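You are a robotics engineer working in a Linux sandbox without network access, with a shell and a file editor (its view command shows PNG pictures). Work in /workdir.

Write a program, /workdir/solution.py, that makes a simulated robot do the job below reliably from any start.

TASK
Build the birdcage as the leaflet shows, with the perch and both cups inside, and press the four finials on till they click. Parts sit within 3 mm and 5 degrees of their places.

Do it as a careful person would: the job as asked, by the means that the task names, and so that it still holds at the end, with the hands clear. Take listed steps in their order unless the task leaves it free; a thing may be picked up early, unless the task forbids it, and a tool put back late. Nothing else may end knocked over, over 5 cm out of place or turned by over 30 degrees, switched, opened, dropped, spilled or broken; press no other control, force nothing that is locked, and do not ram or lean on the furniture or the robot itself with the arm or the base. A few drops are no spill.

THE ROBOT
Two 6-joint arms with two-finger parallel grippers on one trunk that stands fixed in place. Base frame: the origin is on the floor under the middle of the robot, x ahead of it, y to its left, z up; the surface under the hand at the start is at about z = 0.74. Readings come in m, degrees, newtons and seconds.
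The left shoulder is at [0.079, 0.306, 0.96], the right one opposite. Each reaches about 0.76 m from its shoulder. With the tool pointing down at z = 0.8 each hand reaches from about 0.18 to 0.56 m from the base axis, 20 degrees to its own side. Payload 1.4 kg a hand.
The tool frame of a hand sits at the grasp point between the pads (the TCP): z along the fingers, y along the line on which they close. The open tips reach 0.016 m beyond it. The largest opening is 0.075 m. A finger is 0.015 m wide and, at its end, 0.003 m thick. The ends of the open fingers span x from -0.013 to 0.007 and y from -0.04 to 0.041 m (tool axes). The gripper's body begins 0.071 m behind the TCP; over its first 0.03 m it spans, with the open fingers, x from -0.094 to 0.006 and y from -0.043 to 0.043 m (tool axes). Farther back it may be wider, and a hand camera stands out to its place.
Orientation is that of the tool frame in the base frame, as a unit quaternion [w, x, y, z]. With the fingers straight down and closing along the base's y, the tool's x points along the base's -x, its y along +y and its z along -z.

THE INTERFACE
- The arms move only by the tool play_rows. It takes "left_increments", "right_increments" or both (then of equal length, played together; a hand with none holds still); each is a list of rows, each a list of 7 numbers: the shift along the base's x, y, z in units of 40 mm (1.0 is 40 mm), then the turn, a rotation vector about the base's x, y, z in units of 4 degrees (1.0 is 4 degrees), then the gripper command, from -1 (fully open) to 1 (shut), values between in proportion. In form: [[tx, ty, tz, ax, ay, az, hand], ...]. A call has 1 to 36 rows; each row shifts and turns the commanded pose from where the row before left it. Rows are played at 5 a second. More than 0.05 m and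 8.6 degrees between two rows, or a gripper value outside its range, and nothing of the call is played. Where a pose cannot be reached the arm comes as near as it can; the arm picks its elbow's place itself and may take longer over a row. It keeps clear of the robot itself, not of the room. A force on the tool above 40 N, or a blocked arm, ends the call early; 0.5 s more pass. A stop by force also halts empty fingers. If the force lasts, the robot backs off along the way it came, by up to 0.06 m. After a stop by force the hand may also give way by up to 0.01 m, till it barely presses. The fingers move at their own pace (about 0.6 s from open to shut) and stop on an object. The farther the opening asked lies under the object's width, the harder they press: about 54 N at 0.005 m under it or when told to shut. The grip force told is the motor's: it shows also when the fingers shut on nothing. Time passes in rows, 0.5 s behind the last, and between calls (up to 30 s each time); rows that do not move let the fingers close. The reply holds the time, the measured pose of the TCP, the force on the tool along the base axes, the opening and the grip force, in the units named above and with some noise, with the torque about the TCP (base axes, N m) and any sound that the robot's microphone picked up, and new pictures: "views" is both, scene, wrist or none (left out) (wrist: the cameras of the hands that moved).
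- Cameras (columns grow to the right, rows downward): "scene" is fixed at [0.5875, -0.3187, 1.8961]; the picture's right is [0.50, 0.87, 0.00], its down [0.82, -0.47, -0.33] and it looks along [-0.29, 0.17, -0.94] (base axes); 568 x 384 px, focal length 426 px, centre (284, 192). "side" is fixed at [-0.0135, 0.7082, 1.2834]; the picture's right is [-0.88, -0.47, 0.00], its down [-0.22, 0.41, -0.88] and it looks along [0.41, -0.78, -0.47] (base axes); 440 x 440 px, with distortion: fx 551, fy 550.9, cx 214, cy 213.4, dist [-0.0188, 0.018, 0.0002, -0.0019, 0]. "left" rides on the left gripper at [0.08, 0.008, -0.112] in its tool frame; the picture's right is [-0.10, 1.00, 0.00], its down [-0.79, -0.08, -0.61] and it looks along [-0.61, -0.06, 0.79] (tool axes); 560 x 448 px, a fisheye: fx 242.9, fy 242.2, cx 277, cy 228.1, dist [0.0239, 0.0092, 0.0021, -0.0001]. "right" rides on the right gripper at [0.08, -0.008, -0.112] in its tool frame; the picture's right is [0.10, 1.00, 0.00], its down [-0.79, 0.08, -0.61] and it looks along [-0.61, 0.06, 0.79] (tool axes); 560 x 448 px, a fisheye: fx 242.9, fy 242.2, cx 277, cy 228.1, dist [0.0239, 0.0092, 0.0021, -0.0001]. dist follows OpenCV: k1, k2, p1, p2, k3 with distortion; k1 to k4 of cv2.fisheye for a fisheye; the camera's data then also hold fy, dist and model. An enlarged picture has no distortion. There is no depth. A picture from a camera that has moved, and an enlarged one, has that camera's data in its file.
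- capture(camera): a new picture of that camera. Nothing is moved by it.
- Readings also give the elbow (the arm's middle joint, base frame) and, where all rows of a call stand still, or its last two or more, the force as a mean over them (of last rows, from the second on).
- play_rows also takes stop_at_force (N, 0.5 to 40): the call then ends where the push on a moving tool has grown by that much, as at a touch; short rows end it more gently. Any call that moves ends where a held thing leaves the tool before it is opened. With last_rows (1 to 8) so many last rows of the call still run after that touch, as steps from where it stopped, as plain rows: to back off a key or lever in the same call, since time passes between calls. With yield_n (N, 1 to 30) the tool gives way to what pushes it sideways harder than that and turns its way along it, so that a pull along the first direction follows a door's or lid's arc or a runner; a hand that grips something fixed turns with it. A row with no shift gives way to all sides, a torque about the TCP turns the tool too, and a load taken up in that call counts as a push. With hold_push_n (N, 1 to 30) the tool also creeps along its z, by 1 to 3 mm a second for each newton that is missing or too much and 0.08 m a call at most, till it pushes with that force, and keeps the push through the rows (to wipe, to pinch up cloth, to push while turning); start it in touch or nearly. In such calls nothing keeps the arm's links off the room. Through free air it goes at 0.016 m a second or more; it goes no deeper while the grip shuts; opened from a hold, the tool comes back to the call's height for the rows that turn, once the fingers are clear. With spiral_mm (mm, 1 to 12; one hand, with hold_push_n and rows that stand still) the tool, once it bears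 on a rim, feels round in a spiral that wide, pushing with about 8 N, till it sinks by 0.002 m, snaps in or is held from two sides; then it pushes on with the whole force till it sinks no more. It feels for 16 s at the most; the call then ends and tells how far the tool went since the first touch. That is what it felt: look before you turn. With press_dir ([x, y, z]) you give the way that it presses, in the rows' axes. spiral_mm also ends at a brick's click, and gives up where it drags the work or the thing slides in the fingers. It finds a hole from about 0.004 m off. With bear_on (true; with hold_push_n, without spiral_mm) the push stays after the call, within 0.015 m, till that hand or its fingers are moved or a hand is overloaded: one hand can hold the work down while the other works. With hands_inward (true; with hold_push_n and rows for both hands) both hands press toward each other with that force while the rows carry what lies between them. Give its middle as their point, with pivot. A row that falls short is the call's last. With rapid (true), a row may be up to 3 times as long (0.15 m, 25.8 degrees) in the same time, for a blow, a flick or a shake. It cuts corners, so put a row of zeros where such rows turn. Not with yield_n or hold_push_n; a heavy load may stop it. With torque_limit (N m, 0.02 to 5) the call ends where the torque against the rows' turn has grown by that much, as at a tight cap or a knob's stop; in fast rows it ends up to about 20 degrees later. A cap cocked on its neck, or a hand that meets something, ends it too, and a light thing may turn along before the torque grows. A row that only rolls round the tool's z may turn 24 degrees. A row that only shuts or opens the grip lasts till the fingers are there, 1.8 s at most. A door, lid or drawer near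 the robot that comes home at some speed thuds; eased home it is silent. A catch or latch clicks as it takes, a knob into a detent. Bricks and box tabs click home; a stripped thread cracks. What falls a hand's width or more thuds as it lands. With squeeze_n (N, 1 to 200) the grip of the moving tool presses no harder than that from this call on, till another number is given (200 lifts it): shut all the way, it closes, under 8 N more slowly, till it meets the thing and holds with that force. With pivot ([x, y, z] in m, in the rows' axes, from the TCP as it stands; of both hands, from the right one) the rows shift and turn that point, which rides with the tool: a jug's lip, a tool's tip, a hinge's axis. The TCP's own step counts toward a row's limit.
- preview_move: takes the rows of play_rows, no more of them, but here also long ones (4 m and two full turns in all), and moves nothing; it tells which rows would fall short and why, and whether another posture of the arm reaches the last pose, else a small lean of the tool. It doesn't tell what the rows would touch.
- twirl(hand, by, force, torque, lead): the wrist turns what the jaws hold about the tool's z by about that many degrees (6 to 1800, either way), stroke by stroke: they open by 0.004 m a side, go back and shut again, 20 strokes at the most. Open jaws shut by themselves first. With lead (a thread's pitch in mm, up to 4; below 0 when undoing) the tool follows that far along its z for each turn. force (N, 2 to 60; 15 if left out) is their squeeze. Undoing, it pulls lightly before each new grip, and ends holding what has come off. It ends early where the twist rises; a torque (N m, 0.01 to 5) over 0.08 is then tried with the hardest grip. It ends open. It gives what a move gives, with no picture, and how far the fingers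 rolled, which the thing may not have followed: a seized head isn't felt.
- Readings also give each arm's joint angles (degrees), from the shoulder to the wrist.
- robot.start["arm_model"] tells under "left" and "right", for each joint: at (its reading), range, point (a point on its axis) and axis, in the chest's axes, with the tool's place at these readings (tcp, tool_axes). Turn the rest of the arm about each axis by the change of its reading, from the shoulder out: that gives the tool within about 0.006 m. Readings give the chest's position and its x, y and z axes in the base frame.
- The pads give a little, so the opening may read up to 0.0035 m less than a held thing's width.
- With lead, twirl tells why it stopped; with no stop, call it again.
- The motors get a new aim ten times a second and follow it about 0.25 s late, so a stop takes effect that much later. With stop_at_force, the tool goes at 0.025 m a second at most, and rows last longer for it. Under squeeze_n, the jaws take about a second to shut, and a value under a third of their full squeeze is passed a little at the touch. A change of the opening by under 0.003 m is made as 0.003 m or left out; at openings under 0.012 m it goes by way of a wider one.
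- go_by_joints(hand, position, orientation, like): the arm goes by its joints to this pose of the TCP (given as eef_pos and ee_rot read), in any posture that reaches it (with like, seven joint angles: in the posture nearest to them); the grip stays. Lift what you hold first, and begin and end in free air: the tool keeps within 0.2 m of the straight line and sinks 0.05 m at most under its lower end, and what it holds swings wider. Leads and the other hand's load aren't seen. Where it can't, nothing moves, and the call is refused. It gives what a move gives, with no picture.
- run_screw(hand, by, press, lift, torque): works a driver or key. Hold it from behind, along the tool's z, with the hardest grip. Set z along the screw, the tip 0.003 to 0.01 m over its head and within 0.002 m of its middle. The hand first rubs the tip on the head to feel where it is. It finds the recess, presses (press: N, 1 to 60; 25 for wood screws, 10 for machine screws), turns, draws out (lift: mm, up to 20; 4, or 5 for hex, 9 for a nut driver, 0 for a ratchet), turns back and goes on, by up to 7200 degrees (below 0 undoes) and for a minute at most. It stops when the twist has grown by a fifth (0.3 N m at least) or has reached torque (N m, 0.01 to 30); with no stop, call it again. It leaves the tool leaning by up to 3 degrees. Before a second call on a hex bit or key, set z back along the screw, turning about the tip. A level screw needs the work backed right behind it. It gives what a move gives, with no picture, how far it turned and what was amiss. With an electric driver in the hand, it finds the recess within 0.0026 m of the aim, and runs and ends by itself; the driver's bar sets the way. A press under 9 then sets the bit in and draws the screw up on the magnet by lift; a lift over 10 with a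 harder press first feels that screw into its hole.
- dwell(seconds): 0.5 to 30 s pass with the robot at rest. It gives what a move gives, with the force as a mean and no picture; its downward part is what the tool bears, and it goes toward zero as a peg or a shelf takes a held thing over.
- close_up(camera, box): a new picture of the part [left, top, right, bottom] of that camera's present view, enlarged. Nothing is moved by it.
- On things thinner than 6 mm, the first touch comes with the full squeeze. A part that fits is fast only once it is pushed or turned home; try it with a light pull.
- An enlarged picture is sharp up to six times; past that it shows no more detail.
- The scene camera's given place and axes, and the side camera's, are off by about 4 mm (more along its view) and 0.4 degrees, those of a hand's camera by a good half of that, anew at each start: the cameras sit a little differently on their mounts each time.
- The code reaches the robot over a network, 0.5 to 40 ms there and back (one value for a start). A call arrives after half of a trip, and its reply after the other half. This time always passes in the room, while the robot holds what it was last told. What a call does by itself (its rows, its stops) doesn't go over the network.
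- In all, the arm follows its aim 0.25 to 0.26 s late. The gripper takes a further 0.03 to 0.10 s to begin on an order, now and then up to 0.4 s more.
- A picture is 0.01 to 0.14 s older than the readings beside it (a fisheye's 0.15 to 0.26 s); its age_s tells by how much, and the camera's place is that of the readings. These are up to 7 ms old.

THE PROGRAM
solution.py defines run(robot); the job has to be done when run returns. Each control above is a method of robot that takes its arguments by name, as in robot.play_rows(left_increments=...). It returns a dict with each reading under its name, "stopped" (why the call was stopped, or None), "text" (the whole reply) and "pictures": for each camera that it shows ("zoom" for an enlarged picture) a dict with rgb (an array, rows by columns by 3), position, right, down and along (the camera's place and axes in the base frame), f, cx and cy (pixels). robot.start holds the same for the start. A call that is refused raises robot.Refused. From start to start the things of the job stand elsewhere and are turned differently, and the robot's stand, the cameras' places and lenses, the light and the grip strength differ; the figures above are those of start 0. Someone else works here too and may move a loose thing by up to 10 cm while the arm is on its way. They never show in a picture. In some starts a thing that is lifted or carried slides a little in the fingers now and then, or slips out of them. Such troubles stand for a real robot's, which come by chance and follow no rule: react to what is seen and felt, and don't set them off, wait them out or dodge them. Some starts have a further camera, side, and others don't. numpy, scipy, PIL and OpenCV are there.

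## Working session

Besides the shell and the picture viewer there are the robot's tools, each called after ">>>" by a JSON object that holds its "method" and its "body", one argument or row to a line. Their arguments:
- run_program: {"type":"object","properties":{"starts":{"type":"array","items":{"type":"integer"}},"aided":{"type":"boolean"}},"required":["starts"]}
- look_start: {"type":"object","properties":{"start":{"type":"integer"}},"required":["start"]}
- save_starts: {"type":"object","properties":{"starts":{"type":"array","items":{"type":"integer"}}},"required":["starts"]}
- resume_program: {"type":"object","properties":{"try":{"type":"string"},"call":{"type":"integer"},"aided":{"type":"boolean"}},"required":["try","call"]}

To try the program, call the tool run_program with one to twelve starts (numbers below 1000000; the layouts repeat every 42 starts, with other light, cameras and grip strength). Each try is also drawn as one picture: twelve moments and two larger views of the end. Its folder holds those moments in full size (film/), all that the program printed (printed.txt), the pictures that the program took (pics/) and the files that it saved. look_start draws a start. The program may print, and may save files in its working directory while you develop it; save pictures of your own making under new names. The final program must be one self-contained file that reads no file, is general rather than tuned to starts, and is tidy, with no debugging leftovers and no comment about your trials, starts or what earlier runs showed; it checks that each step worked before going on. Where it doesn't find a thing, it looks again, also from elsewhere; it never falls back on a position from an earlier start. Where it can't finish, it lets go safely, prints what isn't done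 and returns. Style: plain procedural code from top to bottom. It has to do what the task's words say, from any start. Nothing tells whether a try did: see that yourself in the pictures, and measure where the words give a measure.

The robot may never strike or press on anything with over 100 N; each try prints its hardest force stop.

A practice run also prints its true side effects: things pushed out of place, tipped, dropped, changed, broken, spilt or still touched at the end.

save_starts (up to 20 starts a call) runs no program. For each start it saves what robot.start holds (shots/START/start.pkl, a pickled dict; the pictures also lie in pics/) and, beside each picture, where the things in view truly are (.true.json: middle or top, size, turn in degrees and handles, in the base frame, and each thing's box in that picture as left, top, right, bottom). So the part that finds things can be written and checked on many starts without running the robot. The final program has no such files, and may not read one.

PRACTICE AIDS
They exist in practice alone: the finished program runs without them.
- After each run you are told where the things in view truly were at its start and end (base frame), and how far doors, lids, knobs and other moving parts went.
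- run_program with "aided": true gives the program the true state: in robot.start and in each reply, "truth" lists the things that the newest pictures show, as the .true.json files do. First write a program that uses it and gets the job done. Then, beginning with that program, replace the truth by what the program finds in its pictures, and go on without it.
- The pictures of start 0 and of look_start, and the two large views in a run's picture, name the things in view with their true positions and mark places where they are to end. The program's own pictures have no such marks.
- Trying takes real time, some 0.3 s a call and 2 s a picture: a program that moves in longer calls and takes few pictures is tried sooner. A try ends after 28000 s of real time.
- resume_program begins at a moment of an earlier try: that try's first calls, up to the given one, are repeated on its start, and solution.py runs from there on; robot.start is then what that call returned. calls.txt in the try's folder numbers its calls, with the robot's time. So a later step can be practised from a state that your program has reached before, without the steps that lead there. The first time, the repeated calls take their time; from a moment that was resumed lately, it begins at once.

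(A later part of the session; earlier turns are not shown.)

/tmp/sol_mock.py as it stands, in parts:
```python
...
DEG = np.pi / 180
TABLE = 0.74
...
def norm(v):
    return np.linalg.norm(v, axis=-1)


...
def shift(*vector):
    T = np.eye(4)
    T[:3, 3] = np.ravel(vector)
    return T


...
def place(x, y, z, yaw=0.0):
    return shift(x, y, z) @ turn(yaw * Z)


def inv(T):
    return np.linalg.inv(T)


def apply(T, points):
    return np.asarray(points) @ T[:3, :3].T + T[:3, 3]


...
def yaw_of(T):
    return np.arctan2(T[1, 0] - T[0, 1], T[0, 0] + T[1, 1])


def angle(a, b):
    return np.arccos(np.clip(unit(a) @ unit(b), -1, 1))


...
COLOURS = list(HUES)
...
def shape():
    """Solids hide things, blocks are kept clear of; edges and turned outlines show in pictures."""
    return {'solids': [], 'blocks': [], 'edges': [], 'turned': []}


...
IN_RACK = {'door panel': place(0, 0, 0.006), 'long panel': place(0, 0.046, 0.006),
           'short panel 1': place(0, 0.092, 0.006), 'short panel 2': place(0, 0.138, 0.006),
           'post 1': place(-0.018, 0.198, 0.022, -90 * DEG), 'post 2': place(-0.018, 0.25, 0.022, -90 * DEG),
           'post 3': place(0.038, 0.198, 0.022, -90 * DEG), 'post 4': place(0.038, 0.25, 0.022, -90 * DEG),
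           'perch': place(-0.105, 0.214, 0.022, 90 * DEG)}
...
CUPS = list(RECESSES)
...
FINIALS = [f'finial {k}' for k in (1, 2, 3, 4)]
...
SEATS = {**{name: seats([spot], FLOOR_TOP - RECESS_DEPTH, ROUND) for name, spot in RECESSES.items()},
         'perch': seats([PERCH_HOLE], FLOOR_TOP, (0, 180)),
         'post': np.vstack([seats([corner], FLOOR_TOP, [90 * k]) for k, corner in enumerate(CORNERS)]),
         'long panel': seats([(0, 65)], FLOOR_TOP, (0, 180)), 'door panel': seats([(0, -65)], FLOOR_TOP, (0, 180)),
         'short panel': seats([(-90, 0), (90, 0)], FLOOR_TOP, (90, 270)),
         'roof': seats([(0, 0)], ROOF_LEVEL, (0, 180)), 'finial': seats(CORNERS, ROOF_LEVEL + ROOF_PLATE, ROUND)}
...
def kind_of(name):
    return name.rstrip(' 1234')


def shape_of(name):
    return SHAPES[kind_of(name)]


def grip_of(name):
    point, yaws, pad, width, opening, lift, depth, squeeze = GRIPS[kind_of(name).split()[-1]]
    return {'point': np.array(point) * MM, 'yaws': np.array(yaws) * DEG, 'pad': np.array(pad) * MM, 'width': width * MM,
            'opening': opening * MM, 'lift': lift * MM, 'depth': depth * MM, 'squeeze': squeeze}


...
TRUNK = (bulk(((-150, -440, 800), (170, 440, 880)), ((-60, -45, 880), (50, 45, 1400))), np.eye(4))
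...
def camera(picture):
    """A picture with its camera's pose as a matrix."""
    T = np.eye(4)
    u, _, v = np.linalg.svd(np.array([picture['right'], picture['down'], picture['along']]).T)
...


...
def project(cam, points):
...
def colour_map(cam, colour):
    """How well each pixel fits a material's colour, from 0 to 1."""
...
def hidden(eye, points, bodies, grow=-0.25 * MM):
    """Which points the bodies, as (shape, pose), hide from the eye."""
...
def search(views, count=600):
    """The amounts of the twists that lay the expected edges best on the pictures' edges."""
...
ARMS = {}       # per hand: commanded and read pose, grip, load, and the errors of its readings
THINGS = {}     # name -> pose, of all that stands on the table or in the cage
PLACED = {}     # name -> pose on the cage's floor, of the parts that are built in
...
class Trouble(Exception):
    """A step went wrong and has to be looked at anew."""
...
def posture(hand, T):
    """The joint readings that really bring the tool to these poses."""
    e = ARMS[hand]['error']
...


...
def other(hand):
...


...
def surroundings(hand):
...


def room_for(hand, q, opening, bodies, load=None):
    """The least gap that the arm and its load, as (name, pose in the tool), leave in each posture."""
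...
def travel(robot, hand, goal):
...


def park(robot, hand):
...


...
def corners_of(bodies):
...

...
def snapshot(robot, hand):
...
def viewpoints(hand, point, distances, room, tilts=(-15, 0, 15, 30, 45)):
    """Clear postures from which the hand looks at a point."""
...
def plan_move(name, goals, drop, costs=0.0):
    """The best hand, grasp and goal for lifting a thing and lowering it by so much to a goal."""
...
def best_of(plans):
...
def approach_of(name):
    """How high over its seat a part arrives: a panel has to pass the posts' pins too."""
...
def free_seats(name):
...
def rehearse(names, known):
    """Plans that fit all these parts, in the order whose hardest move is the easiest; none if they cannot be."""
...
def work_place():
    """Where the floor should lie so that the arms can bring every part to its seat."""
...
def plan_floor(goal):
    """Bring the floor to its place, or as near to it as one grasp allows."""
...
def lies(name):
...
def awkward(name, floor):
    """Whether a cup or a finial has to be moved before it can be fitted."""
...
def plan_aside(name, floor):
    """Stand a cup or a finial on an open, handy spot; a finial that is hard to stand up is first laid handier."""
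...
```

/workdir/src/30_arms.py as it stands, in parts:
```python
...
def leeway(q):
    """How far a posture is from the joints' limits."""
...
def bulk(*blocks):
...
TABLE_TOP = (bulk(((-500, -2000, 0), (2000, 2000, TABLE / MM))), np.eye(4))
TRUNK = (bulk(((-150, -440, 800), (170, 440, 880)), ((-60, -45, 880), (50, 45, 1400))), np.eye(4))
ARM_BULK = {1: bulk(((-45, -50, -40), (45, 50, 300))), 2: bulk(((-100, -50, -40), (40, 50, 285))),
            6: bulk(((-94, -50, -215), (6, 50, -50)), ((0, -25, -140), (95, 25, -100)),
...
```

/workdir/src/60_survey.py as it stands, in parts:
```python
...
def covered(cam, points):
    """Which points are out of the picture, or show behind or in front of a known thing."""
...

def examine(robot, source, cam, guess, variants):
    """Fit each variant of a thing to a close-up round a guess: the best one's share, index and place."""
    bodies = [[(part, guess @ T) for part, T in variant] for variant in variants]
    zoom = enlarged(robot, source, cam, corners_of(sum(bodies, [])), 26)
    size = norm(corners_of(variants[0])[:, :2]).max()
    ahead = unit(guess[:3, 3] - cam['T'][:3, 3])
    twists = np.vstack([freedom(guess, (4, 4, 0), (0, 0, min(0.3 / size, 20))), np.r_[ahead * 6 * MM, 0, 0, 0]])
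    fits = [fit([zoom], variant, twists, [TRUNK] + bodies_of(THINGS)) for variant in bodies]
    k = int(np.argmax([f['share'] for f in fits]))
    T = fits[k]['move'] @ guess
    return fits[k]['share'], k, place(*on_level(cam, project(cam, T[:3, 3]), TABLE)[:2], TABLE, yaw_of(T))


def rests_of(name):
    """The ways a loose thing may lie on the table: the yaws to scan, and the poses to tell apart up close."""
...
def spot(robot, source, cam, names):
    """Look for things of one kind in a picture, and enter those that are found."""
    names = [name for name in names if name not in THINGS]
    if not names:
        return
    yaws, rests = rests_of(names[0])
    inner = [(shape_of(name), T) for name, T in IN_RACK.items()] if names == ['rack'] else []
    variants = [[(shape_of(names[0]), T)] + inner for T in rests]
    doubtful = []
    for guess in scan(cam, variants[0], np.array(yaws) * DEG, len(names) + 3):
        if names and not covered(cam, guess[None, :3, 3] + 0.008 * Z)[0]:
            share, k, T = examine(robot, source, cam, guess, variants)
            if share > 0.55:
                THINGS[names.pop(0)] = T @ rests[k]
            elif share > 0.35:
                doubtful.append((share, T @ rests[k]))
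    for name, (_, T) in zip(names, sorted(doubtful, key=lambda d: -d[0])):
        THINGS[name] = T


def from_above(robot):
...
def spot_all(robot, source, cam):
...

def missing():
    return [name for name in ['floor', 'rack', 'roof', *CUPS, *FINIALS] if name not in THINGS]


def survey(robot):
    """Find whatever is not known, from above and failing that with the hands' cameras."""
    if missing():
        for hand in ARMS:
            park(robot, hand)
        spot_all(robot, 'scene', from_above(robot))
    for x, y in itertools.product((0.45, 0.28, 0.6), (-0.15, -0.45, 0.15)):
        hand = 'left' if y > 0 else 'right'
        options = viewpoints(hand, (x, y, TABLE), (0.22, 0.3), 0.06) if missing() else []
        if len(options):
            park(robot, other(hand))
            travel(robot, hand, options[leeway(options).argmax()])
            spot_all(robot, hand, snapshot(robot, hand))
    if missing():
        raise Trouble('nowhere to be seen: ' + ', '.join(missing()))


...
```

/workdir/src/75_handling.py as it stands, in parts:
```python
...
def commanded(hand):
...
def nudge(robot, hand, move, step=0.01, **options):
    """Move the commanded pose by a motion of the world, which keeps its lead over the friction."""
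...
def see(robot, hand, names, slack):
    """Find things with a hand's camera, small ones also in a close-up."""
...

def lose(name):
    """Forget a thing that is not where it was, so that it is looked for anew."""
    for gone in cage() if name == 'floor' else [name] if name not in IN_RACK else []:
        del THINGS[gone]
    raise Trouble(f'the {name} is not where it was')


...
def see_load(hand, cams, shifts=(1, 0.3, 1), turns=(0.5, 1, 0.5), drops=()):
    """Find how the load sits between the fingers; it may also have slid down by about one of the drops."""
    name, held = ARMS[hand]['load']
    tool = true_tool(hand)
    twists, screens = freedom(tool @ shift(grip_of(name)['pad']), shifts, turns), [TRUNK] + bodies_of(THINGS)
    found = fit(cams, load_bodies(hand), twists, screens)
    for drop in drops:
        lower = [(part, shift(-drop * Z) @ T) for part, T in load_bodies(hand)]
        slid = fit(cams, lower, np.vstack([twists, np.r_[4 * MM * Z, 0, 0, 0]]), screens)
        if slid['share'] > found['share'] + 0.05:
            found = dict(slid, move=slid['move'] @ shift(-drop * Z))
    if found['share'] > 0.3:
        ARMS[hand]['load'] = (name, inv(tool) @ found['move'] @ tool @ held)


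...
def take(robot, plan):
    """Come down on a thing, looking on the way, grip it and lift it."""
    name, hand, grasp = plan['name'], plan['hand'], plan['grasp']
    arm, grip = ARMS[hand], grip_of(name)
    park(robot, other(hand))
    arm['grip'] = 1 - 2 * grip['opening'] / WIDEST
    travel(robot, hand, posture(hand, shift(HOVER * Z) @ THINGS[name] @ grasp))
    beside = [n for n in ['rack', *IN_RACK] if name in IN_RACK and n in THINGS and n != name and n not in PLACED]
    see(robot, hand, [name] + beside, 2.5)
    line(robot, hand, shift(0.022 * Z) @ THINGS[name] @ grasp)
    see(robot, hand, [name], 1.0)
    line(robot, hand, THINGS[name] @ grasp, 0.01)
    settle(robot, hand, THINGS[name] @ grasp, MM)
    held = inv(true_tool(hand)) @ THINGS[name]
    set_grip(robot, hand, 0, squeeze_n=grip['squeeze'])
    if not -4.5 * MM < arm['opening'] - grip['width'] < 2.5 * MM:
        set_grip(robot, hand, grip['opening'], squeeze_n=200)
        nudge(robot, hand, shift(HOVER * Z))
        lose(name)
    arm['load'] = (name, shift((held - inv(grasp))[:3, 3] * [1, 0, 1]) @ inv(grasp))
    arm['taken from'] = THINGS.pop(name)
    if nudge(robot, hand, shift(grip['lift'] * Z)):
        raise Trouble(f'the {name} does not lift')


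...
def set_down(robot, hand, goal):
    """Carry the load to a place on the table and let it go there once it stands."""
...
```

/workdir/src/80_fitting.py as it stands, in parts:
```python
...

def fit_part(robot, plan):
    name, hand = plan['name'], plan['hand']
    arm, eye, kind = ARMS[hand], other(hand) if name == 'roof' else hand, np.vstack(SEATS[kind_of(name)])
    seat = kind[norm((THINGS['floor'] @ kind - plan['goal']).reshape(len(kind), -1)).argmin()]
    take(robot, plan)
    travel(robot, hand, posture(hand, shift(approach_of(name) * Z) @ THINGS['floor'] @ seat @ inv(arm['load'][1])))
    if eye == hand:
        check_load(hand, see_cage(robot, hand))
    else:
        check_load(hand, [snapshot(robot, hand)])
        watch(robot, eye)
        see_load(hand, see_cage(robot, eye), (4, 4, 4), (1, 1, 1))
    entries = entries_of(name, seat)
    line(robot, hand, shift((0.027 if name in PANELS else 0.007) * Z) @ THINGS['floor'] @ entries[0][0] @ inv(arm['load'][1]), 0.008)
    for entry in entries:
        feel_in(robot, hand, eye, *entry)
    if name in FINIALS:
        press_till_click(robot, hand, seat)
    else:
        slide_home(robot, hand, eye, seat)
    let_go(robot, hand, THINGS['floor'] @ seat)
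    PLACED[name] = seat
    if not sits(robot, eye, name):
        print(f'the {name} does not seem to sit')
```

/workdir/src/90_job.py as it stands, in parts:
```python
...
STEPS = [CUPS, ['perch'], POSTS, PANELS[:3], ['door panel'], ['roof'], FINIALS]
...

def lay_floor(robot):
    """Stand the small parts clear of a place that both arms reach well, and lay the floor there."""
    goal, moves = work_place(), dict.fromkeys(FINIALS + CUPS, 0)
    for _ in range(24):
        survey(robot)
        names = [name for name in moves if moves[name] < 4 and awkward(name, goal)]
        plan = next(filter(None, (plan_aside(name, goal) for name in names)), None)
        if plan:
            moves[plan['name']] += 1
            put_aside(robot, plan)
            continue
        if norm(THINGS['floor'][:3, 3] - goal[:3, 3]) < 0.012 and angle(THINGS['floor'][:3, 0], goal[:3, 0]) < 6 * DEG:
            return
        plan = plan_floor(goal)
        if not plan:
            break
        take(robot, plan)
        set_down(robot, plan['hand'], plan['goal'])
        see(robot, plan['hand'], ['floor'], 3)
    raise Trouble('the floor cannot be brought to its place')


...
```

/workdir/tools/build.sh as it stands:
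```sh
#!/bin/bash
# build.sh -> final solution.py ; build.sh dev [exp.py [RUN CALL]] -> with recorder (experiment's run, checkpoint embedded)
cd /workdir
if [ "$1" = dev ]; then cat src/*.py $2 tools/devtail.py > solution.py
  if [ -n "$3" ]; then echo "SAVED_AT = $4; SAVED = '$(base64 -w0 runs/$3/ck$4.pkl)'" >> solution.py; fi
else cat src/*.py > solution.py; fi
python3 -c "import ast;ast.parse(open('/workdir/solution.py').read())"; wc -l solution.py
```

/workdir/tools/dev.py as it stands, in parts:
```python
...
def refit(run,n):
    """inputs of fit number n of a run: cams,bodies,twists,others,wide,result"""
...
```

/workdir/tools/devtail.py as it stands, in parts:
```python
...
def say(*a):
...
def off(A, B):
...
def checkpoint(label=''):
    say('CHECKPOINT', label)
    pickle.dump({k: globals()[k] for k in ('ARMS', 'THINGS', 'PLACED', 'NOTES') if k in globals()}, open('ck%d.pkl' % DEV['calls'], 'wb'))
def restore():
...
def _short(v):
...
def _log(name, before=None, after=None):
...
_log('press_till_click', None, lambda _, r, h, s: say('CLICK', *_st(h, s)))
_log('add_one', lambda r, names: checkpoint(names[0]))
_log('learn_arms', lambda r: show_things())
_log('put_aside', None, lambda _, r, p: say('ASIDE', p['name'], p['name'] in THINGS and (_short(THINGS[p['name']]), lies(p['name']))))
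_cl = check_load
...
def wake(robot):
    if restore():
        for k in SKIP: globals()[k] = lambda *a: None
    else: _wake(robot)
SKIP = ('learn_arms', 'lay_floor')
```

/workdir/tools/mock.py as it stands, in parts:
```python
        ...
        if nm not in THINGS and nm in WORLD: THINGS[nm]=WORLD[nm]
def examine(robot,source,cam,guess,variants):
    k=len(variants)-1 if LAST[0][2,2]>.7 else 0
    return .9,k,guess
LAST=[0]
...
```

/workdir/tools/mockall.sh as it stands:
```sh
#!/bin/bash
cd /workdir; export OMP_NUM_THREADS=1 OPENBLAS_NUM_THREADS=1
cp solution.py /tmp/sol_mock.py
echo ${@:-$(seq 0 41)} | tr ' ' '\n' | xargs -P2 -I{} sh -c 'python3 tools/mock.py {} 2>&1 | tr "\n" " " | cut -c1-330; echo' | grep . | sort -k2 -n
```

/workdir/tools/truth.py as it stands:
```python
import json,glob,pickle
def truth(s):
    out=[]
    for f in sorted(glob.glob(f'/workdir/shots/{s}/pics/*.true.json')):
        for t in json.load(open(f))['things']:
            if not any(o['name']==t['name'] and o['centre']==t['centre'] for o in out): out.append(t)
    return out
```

View /tmp/m.png

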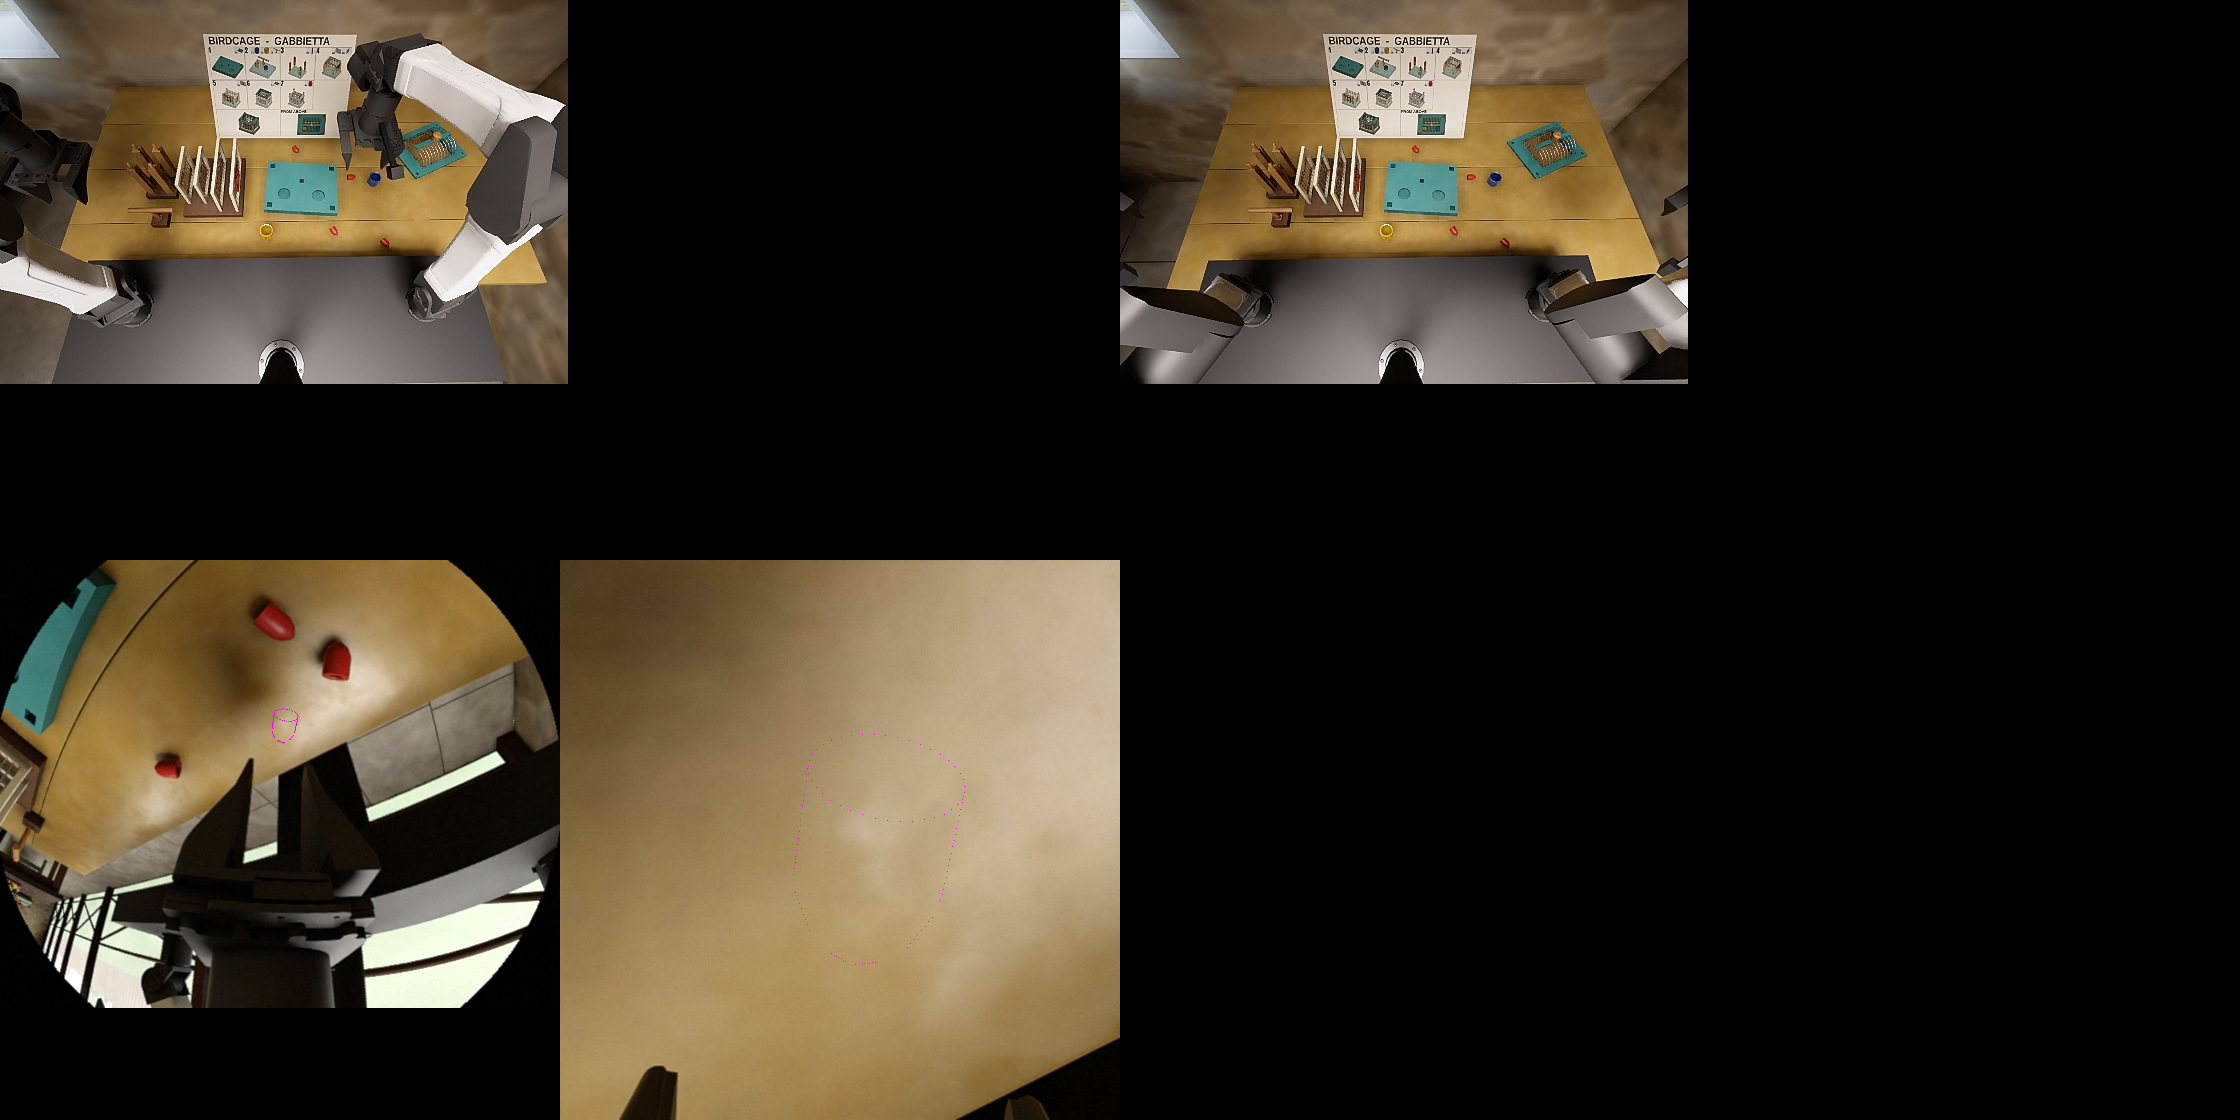

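```bash
cd /workdir; cat > /tmp/a.py <<'E'
exec(open('tools/dev.py').read())
P=[]
for n in range(46):
    s=pickle.load(open(f'shots/{n}/start.pkl','rb')); c=camera(s['pictures']['scene'])
    pts=np.array([[.25,0,.75],[.22,-.29,.75],[.19,-.1,.75]])
    P.append('%d:%s%s'%(n,c['T'][:3,3].round(2),hidden(c['T'][:3,3],pts,[TRUNK]).astype(int)))
print(*P)
E
python3 /tmp/a.py | sed 's/0\././g; s/  */ /g'; cat /tmp/mockall.txt
```

```text
0:[ .59 -.32 1.9 ][0 0 0] 1:[ .04 -.13 1.83][0 0 0] 2:[.56 .01 1.88][0 0 0] 3:[ .73 -.22 2.27][0 0 0] 4:[.02 .15 2.18][0 0 0] 5:[.09 .1 1.85][0 0 0] 6:[.6 .24 1.78][0 0 0] 7:[ .02 -. 1.48][1 1 1] 8:[.06 .29 2.16][0 0 0] 9:[-.02 .21 2.2 ][0 0 0] 10:[.03 .04 1.8 ][0 0 0] 11:[-.07 .18 2.17][0 0 1] 12:[.22 .19 1.85][0 0 0] 13:[ .54 -.07 1.87][0 0 0] 14:[ .13 -.29 1.91][0 0 0] 15:[.54 .07 1.93][0 0 0] 16:[.56 .05 1.88][0 0 0] 17:[.13 .16 1.83][0 0 0] 18:[.1 .02 2.23][0 0 0] 19:[-. -.47 2.18][0 0 0] 20:[ .18 -.18 1.84][0 0 0] 21:[-.08 -.04 2.16][0 0 1] 22:[.07 .21 1.82][0 0 0] 23:[ .02 -. 1.48][1 1 1] 24:[ .62 -.22 2.17][0 0 0] 25:[ .22 -.09 1.85][0 0 0] 26:[ .71 -.32 2.18][0 0 0] 27:[.06 .29 2.17][0 0 0] 28:[ .56 -.06 1.93][0 0 0] 29:[.16 .14 1.85][0 0 0] 30:[-.05 -.06 2.12][0 0 1] 31:[-. .01 1.86][0 0 1] 32:[ .15 -.07 1.89][0 0 0] 33:[.6 .16 1.82][0 0 0] 34:[ .25 -.01 1.91][0 0 0] 35:[.09 .1 2.2 ][0 0 0] 36:[.68 .04 2.19][0 0 0] 37:[ .11 -.11 1.89][0 0 0] 38:[.2 .33 2.19][0 0 0] 39:[ .24 -.09 1.85][0 0 0] 40:[.52 .04 1.92][0 0 0] 41:[ .02 -.07 1.86][0 0 1] 42:[ .09 -.37 1.87][0 0 0] 43:[-.05 .03 2.16][0 0 1] 44:[ . -.07 2.19][0 0 0] 45:[ .09 -.28 1.88][0 0 0]
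```

```bash
cd /workdir; cat > /tmp/a.py <<'E'
exec(open('tools/dev.py').read())
def overlap(cam, part, T):
    hull = cv2.convexHull((project(cam, corners_of([(part, T)])) * 16).astype(np.int32))
    inside = cv2.fillConvexPoly(np.zeros(cam['rgb'].shape[:2], np.float32), hull, 1, shift=4)
    size = int(np.sqrt(inside.sum()) / 3) * 2 + 1
    seen = colour_map(cam, COLOURS[int(part['edges'][0, 12])]) * cv2.dilate(inside, np.ones((size, size)))
    return np.minimum(seen, inside).sum() / (np.maximum(seen, inside).sum() + 1)
for run in ('013_start0','013_start20','013_start7'):
    L=[l.split() for l in open(f'runs/{run}/dev.txt') if 'examine' in l and ' fit ' in l and ('finial' in l or 'cup' in l)]
    last=None
    for l in L:
        cams,b,tw,o,w,f=refit(run,int(l[3]))
        if l[1]!=last: print('\n',run[4:],l[1],l[3],l[5],end=' '); last=l[1]
        print('%.2f/%.2f'%(f['share'],overlap(cams[0],b[0][0],f['move']@b[0][1])),end=' ')
E
python3 /tmp/a.py
```

```text
 start0 #8 12 ['water 0.80/0.68 
 start0 #9 13 ['finial'] 0.81/0.92 0.44/0.61 0.29/0.70 0.33/0.74 0.31/0.56 0.25/0.60 0.73/0.68 
 start0 #10 20 ['finial'] 0.36/0.78 0.38/0.61 0.37/0.75 0.52/0.89 0.43/0.61 0.36/0.75 0.57/0.67 
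 start0 #11 27 ['finial'] 0.79/0.87 0.22/0.54 0.37/0.61 0.37/0.64 0.35/0.64 0.22/0.55 0.65/0.62 
 start0 #12 34 ['finial'] 0.89/0.92 0.25/0.63 0.42/0.63 0.38/0.78 0.32/0.72 0.48/0.64 0.33/0.53 
 start0 #13 41 ['seed 0.89/0.38 
 start0 #49 54 ['finial'] 0.30/0.71 0.08/0.64 0.12/0.55 0.34/0.70 0.07/0.54 0.16/0.56 0.51/0.97 
 start20 #8 12 ['water 0.64/0.74 
 start20 #9 13 ['finial'] 0.98/0.88 0.24/0.47 0.31/0.54 0.51/0.59 0.32/0.71 0.43/0.59 0.55/0.62 
 start20 #10 20 ['finial'] 0.76/0.88 0.39/0.60 0.25/0.54 0.44/0.79 0.34/0.76 0.24/0.53 0.62/0.76 
 start20 #11 27 ['finial'] 0.75/0.89 0.45/0.57 0.36/0.76 0.29/0.73 0.43/0.58 0.29/0.58 0.15/0.48 
 start20 #12 34 ['finial'] 0.80/0.91 0.25/0.55 0.48/0.60 0.29/0.78 0.33/0.76 0.45/0.60 0.57/0.66 
 start20 #13 41 ['seed 0.85/0.33 
 start7 #8 12 ['water 0.68/0.82 
 start7 #9 13 ['finial'] 0.94/0.92 0.23/0.54 0.35/0.79 0.34/0.83 0.38/0.54 0.40/0.73 0.28/0.64 
 start7 #10 20 ['finial'] 0.78/0.87 0.26/0.51 0.27/0.70 0.28/0.80 0.32/0.56 0.20/0.54 0.31/0.61 
 start7 #11 27 ['finial'] 0.08/0.08 0.00/0.10 0.02/0.12 0.08/0.11 0.08/0.10 0.05/0.13 0.11/0.10 
 start7 #12 34 ['finial'] 0.00/0.21 0.00/0.17 0.32/0.15 0.21/0.21 0.00/0.19 0.00/0.16 0.00/0.18 
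 start7 #13 41 ['finial'] 0.00/0.17 0.00/0.20 0.00/0.18 0.00/0.16 0.00/0.20 0.00/0.17 0.00/0.17 
 start7 #14 48 ['finial'] 0.00/0.03 0.14/0.05 0.00/0.04 0.00/0.02 0.13/0.05 0.00/0.04 0.00/0.02 
 start7 #15 55 ['finial'] 0.06/0.01 0.03/0.04 0.05/0.05 0.05/0.05 0.05/0.05 0.09/0.04 0.04/0.04 
 start7 #16 62 ['seed 0.29/0.36 
 start7 #17 63 ['seed 0.45/0.29 
 start7 #18 64 ['seed 0.30/0.38 
 start7 #19 65 ['seed 0.19/0.42 
```

```bash
cd /workdir; cat > /tmp/ed.py <<'E'
import sys
def sub(f,a,b,n=1):
    f='/workdir/'+f; s=open(f).read()
    assert s.count(a)>=1,(f,a)
    assert n!=1 or s.count(a)==1,('multiple',f,a)
    open(f,'w').write(s.replace(a,b))
def func(f,name,new):
    """replace top-level function name by new text"""
    import re
    f='/workdir/'+f; s=open(f).read()
    m=re.search(r'^def %s\(.*?(?=^\S|\Z)'%name,s[:],re.S|re.M); a=m.start()
    m2=re.compile(r'^(?=\S)',re.M).search(s,a+1); b=m2.start() if m2 else len(s)
    open(f,'w').write(s[:a]+(new.strip('\n')+'\n\n\n' if new.strip() else '')+s[b:])
E
cp /tmp/ed.py tools/ed.py; python3 - <<'E'
exec(open('/workdir/tools/ed.py').read())
sub('src/30_arms.py',"TRUNK = (bulk(((-150, -440, 800), (170, 440, 880)), ((-60, -45, 880), (50, 45, 1400))), np.eye(4))",
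"""TRUNK = (bulk(((-150, -440, 800), (170, 440, 880)), ((-60, -45, 880), (50, 45, 1400))), np.eye(4))
PLATFORM = (bulk(((-150, -430, 810), (168, 430, 875))), np.eye(4))""")
for f in ('55_looking','60_survey','75_handling'): sub('src/%s.py'%f,'[TRUNK] +','[PLATFORM] +',2)
sub('src/60_survey.py','(0.22, 0.3), 0.06)','(0.22, 0.3), 0.045)')
sub('src/60_survey.py','def examine(','''def overlap(cam, part, T):
    """How well a body's silhouette and the patch of its colour round it cover each other, from 0 to 1."""
    hull = cv2.convexHull((project(cam, corners_of([(part, T)])) * 16).astype(np.int32))
    inside = cv2.fillConvexPoly(np.zeros(cam['rgb'].shape[:2], np.float32), hull, 1, shift=4)
    size = int(np.sqrt(inside.sum()) / 3) * 2 + 1
    seen = colour_map(cam, COLOURS[int(part['edges'][0, 12])]) * cv2.dilate(inside, np.ones((size, size)))
    return np.minimum(seen, inside).sum() / (np.maximum(seen, inside).sum() + 1)


def examine(''')
sub('src/60_survey.py',"""    k = int(np.argmax([f['share'] for f in fits]))
    T = fits[k]['move'] @ guess
    return fits[k]['share'], k,""","""    covers = [overlap(zoom, variant[0][0], f['move'] @ variant[0][1]) for f, variant in zip(fits, bodies)]
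    k = int(np.argmax([f['share'] + 2.5 * cover for f, cover in zip(fits, covers)]))
    T = fits[k]['move'] @ guess
    return max(fits[k]['share'], covers[k] - 0.3), k,""")
sub('src/60_survey.py',"""    inner = [(shape_of(name), T) for name, T in IN_RACK.items()] if names == ['rack'] else []
    variants = [[(shape_of(names[0]), T)] + inner for T in rests]
""","""    inner = {'rack': IN_RACK, 'floor': PLACED}.get(names[0], {})
    variants = [[(shape_of(names[0]), rest)] + [(shape_of(n), rest @ T) for n, T in inner.items()] for rest in rests]
""")
func('src/60_survey.py','survey','''
def loose():
    return [name for name in ['roof', *CUPS, *FINIALS] if name in THINGS and name not in PLACED]


def forget_moved(robot, cam):
    """Forget the loose things that a picture from above no longer shows at their places."""
    for name in loose():
        T = THINGS.pop(name)
        guess = place(*apply(T, grip_of(name)['point'])[:2], TABLE, yaw_of(T))
        if covered(cam, guess[None, :3, 3] + 0.008 * Z)[0] \\
                or examine(robot, 'scene', cam, guess, [[(shape_of(name), inv(guess) @ T)]])[0] > 0.4:
            THINGS[name] = T


def survey(robot, anew=False):
    """Find whatever is not known, from above and failing that with the hands' cameras."""
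    if missing() or anew:
        for hand in ARMS:
            park(robot, hand)
        cam = from_above(robot)
        forget_moved(robot, cam)
        spot_all(robot, 'scene', cam)
    for x, y in itertools.product((0.45, 0.28, 0.6), (-0.15, -0.45, 0.15)):
        hand = 'left' if y > 0 else 'right'
        options = viewpoints(hand, (x, y, TABLE), (0.22, 0.3), 0.045) if missing() and not ARMS[hand]['load'] else []
        if len(options):
            park(robot, other(hand))
            travel(robot, hand, options[leeway(options).argmax()])
            spot_all(robot, hand, snapshot(robot, hand))
    if missing():
        raise Trouble('nowhere to be seen: ' + ', '.join(missing()))
''')
func('src/60_survey.py','missing','''
def missing():
    held = [arm['load'][0] for arm in ARMS.values() if arm['load']]
    return [name for name in ['floor', 'rack', 'roof', *CUPS, *FINIALS] if name not in [*THINGS, *held]]
''')
sub('src/60_survey.py',"names = [name for name in names if name not in THINGS]\n    if not names","names = [name for name in names if name in missing() or name == 'leaflet' and name not in THINGS]\n    if not names")
sub('src/75_handling.py','''def lose(name):''','''def see_rest(robot, hand, name, T):
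    """Look closely at how a small part near this pose rests on the table; gives its pose, or None."""
    rests = rests_of(name)[1]
    guess = place(*apply(T, grip_of(name)['point'])[:2], TABLE, yaw_of(T))
    share, k, found = examine(robot, hand, snapshot(robot, hand), guess, [[(shape_of(name), rest)] for rest in rests])
    return found @ rests[k] if share > 0.45 else None


def lose(name):''')
sub('src/75_handling.py','''    beside = [n for''','''    if name in FINIALS:
        expected = THINGS.pop(name)
        seen = see_rest(robot, hand, name, expected)
        if seen is not None:
            THINGS[name] = seen
        if seen is None or angle(seen[:3, 2], expected[:3, 2]) > 20 * DEG:
            raise Trouble(f'the {name} does not lie as it seemed')
    beside = [n for''')
sub('src/75_handling.py',"    arm['taken from'] = THINGS.pop(name)\n","    arm['plan'] = dict(plan, start=THINGS.pop(name), tries=0)\n")
func('src/75_handling.py','put_aside','''
def put_down(robot, hand, goal):
    """Set the load on the table, and look at how it has come to rest."""
    name = ARMS[hand]['load'][0]
    set_down(robot, hand, goal)
    if name in CUPS + FINIALS:
        seen = see_rest(robot, hand, name, THINGS.pop(name))
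        if seen is not None:
            THINGS[name] = seen
    else:
        see(robot, hand, [name], 3)


def draw_back(robot, hand):
    """Raise a hand, with what it holds, till it is clear of everything."""
    arm = ARMS[hand]
    heights = np.arange(0, 0.2, 0.01)
    q = posture(hand, np.array([shift(h * Z) for h in heights]) @ commanded(hand))
    count = np.argmax(np.r_[leeway(q) < 0, True])
    room = room_for(hand, q[:count], arm['opening'], surroundings(hand), arm['load']) if count else [0]
    height = heights[np.argmax(np.minimum(room, 0.012))]
    if height:
        nudge(robot, hand, shift(height * Z))
''')
sub('src/80_fitting.py','''def fit_part(robot, plan):
    name, hand = plan['name'], plan['hand']
    arm, eye, kind = ARMS[hand], other(hand) if name == 'roof' else hand, np.vstack(SEATS[kind_of(name)])
    seat = kind[norm((THINGS['floor'] @ kind - plan['goal']).reshape(len(kind), -1)).argmin()]
    take(robot, plan)
''','''def fit_load(robot, hand, seat):
    """Bring the load to its seat, which is given on the floor, and fit it there."""
    arm, name = ARMS[hand], ARMS[hand]['load'][0]
    eye = other(hand) if name == 'roof' else hand
''')
s=open('/workdir/src/90_job.py').read()
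s=s[:s.index('def lay_floor')]+'''def deliver(robot, hand):
    """Bring a hand's load where its plan says; after three failures, back to where it came from."""
    plan = ARMS[hand]['plan']
    plan['tries'] += 1
    if plan['tries'] > 3:
        put_down(robot, hand, plan['start'])
    elif 'seat' in plan:
        fit_load(robot, hand, plan['seat'])
    else:
        put_down(robot, hand, plan['goal'])


def carry_out(robot, plan):
    take(robot, plan)
    deliver(robot, plan['hand'])


def lay_floor(robot, goal, moves):
    """One move toward laying the floor at its place, with the small parts standing clear; true when it is so."""
    names = [name for name in moves if moves[name] < 5 and awkward(name, goal)]
    plan = next(filter(None, (plan_aside(name, goal) for name in names)), None)
    if plan:
        moves[plan['name']] += 1
    elif norm(THINGS['floor'][:3, 3] - goal[:3, 3]) < 0.012 and angle(THINGS['floor'][:3, 0], goal[:3, 0]) < 6 * DEG:
        return True
    else:
        survey(robot, anew=True)
        if any(moves[name] < 5 and awkward(name, goal) and name not in names for name in moves):
            return False
        plan = plan_floor(goal)
    if not plan:
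        raise Trouble('the floor cannot be brought to its place')
    carry_out(robot, plan)
    return False


def add_one(robot, step):
    """One move toward fitting these parts; true when all of them are in."""
    names = [name for name in step if name not in PLACED]
    if not names:
        return True
    if names[0] in CUPS + FINIALS:
        plan = best_of(plan_move(name, THINGS['floor'] @ np.vstack(SEATS[kind_of(name)][free_seats(name)]),
                                 approach_of(name)) for name in names[:1] if not lies(name))
    else:
        plan = next(iter(rehearse(names, {})), None)
    if plan:
        plan['seat'] = inv(THINGS['floor']) @ plan['goal']
    elif names[0] in ['roof', *CUPS, *FINIALS]:
        plan = plan_aside(names[0], THINGS['floor'])
    if not plan:
        raise Trouble('out of reach: ' + ', '.join(names))
    carry_out(robot, plan)
    return False


def persist(robot, action, *arguments):
    """Repeat an action till it gives a result; after a mishap, back off, look round and finish what was begun."""
    mishaps = 0
    for _ in range(40):
        try:
            for hand in ARMS if mishaps else []:
                draw_back(robot, hand)
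            survey(robot)
            for hand in [hand for hand in ARMS if ARMS[hand]['load']]:
                deliver(robot, hand)
                survey(robot)
            result = action(robot, *arguments)
            if result is not False:
                return result
            mishaps = 0
        except (Trouble, robot.Refused) as trouble:
            mishaps += 1
            if mishaps > 6:
                raise Trouble(str(trouble))
    raise Trouble('the work makes no headway')


def run(robot):
    wake(robot)
    try:
        persist(robot, learn_arms)
        persist(robot, lay_floor, work_place(), dict.fromkeys(FINIALS + CUPS, 0))
        for step in STEPS:
            persist(robot, add_one, step)
    except Trouble as trouble:
        print(f'Given up: {trouble}. Not fitted:', ', '.join(name for step in STEPS for name in step if name not in PLACED))
    for hand in ARMS:
        draw_back(robot, hand)
        park(robot, hand)
'''
open('/workdir/src/90_job.py','w').write(s)
sub('tools/devtail.py',"_log('add_one', lambda r, names: checkpoint(names[0]))","_log('add_one', lambda r, names: checkpoint(names[0]))\n_log('lay_floor', lambda *a: checkpoint('lay'))")
sub('tools/devtail.py',"_log('put_aside', None, lambda _, r, p: say('ASIDE', p['name'], p['name'] in THINGS and (_short(THINGS[p['name']]), lies(p['name'])))","_log('see_rest', None, lambda T, r, h, n, T0: say('REST', n, T is not None and (off(T, T0), 'lies' if T[2, 2] < .7 else 'stands'))")
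sub('tools/devtail.py',"for k in SKIP: globals()[k] = lambda *a: None","for k in SKIP: globals()[k] = lambda *a: None\n        if not PLACED: globals()['lay_floor'] = _lay")
sub('tools/devtail.py',"SKIP = ('learn_arms', 'lay_floor')","SKIP = ('learn_arms', 'lay_floor', 'work_place'); _lay = lay_floor; SKIP = SKIP[:2] if 0 else SKIP")
E
grep -n "put_aside\|fit_part" src/* tools/*; cat /tmp/mockall.txt
```

```text
(no output)
```

```bash
cd /workdir; python3 - <<'E'
exec(open('/workdir/tools/ed.py').read())
sub('src/90_job.py',"elif names[0] in ['roof', *CUPS, *FINIALS]:","elif names[0] in CUPS + FINIALS:")
sub('tools/devtail.py',"for k in SKIP: globals()[k] = lambda *a: None\n        if not PLACED: globals()['lay_floor'] = _lay","for k in SKIP[:1 if NOTES['label'] == 'lay' else 3]: globals()[k] = lambda *a: None")
sub('tools/devtail.py',"SKIP = ('learn_arms', 'lay_floor', 'work_place'); _lay = lay_floor; SKIP = SKIP[:2] if 0 else SKIP","SKIP = ('learn_arms', 'lay_floor', 'work_place'); NOTES = {}")
sub('tools/devtail.py',"    say('CHECKPOINT', label)\n","    say('CHECKPOINT', label); NOTES['label'] = label\n")
sub('tools/mock.py',"def examine(robot,source,cam,guess,variants):\n    k=len(variants)-1 if LAST[0][2,2]>.7 else 0\n    return .9,k,guess","""def examine(robot,source,cam,guess,variants): return .9,0,guess
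def see_rest(robot,hand,name,T):
    g=place(*apply(T,grip_of(name)['point'])[:2],TABLE,yaw_of(T))
    return g if T[2,2]>.7 else T""")
E
sleep 420; cat /tmp/mockall.txt; ps aux | grep mock.py | head -4 | cut -c1-150
```

```text
agent     4154  0.0  0.0   3660  2416 ?        SN   03:35   0:00 xargs -P2 -I{} sh -c python3 tools/mock.py {} 2>&1 | tr "\n" " " | cut -c1-330; echo
agent     4571  0.0  0.1   5260  4224 ?        SN   03:48   0:00 sh -c python3 tools/mock.py 23 2>&1 | tr "\n" " " | cut -c1-330; echo
agent     4575  0.0  0.1   5260  4196 ?        SN   03:48   0:00 sh -c python3 tools/mock.py 24 2>&1 | tr "\n" " " | cut -c1-330; echo
```

```bash
cd /workdir; pkill xargs; sleep 1; pkill -f tools/mock.py; sleep 2; cat /tmp/mockall.txt | cut -c1-200; sed -i 's/ | grep . | sort -k2 -n/ | grep --line-buffered ./; s#python3 tools/mock.py#python3 /tmp/mock_copy.py#; s#^cp solution.py /tmp/sol_mock.py#cp solution.py /tmp/sol_mock.py; cp tools/mock.py /tmp/mock_copy.py#' tools/mockall.sh; tools/build.sh dev;  tools/mockall.sh 0 2
```

```text
start 0: clock 666.0999999999976 calls 568 cpu 46 takes 21 [320. -60. 740.]/0 
start 1: clock 680.7999999999973 calls 573 cpu 47 takes 21 [320.  -0. 740.]/0 
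start 2: Trouble: the floor cannot be brought to its place clock 146.30000000000007 calls 109 cpu 20 takes 5 [300. 100. 740.]/-90 
start 3: clock 678.5999999999972 calls 599 cpu 40 takes 23 [300.  80. 740.]/90 
start 4: clock 721.2999999999969 calls 628 cpu 71 takes 24 [ 320. -100.  740.]/0 
start 5: clock 703.0999999999972 calls 604 cpu 55 takes 23 [320. -80. 740.]/0 finial 3:0.9 
start 6: clock 700.8999999999974 calls 586 cpu 48 takes 22 [300.  80. 740.]/-90 
start 7: Trouble: out of reach: finial 1, finial 2, finial 3, finial 4 clock 690.7999999999971 calls 623 cpu 56 takes 25 [320.  -0. 740.]/0 
start 8: Trouble: out of reach: finial 3, finial 4 clock 730.7999999999967 calls 683 cpu 72 takes 28 [320. -60. 740.]/0 
start 9: clock 696.699999999997 calls 588 cpu 72 takes 22 [ 320. -100.  740.]/0 
start 10: clock 658.3999999999974 calls 569 cpu 46 takes 21 [320.  20. 740.]/0 
start 11: clock 664.6999999999978 calls 572 cpu 47 takes 21 [320.  -0. 740.]/0 
start 12: Trouble: out of reach: finial 1, finial 2, finial 3, finial 4 clock 911.4999999999966 calls 790 cpu 56 takes 34 [320.  40. 740.]/0 finial 2:0.9 
start 13: Trouble: out of reach: finial 1, finial 2, finial 3, finial 4 clock 799.2999999999964 calls 698 cpu 58 takes 29 [320. -60. 740.]/0 
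start 14: Trouble: out of reach: finial 1, finial 2, finial 3, finial 4 clock 884.2999999999964 calls 770 cpu 75 takes 33 [ 320. -100.  740.]/0 
start 15: Trouble: out of reach: finial 1, finial 2, finial 3, finial 4 clock 942.5999999999966 calls 789 cpu 61 takes 34 [300. 100. 740.]/-90 
start 16: Trouble: out of reach: finial 1, finial 2, finial 3, finial 4 clock 826.4999999999966 calls 762 cpu 70 takes 33 [320.  -0. 740.]/0 
start 17: Trouble: out of reach: finial 1, finial 2, finial 3, finial 4 clock 891.1999999999967 calls 773 cpu 58 takes 33 [300. 100. 740.]/-90 
start 18: Trouble: out of reach: finial 1, finial 2, finial 3, finial 4 clock 879.9999999999965 calls 767 cpu 53 takes 33 [300. 100. 740.]/90 
start 19: Trouble: out of reach: finial 1, finial 2, finial 3, finial 4 clock 849.6999999999964 calls 764 cpu 67 takes 33 [320. -80. 740.]/0 
start 20: Trouble: out of reach: finial 1, finial 2, finial 3, finial 4 clock 874.7999999999961 calls 769 cpu 52 takes 33 [320.  20. 740.]/180 
start 21: Trouble: out of reach: finial 1, finial 2, finial 3, finial 4 clock 947.1999999999965 calls 779 cpu 62 takes 33 [300.  80. 740.]/-90 
start 22: Trouble: out of reach: finial 1, finial 2, finial 3, finial 4 clock 832.4999999999961 calls 766 cpu 60 takes 33 [300.  80. 740.]/90 
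1912 solution.py
start 2: Given up: the floor cannot be brought to its place. Not fitted: seed cup, water cup, perch, post 1, post 2, post 3, post 4, long panel, short panel 1, short panel 2, door panel, roof, finial 1, finial 2, finial 3, finial 4 clock 151.60000000000008 calls 112 cpu 28 takes 5 [300. 100. 740.]/-90 
start 0: clock 675.1999999999975 calls 568 cpu 45 takes 21 [320. -60. 740.]/0 
```

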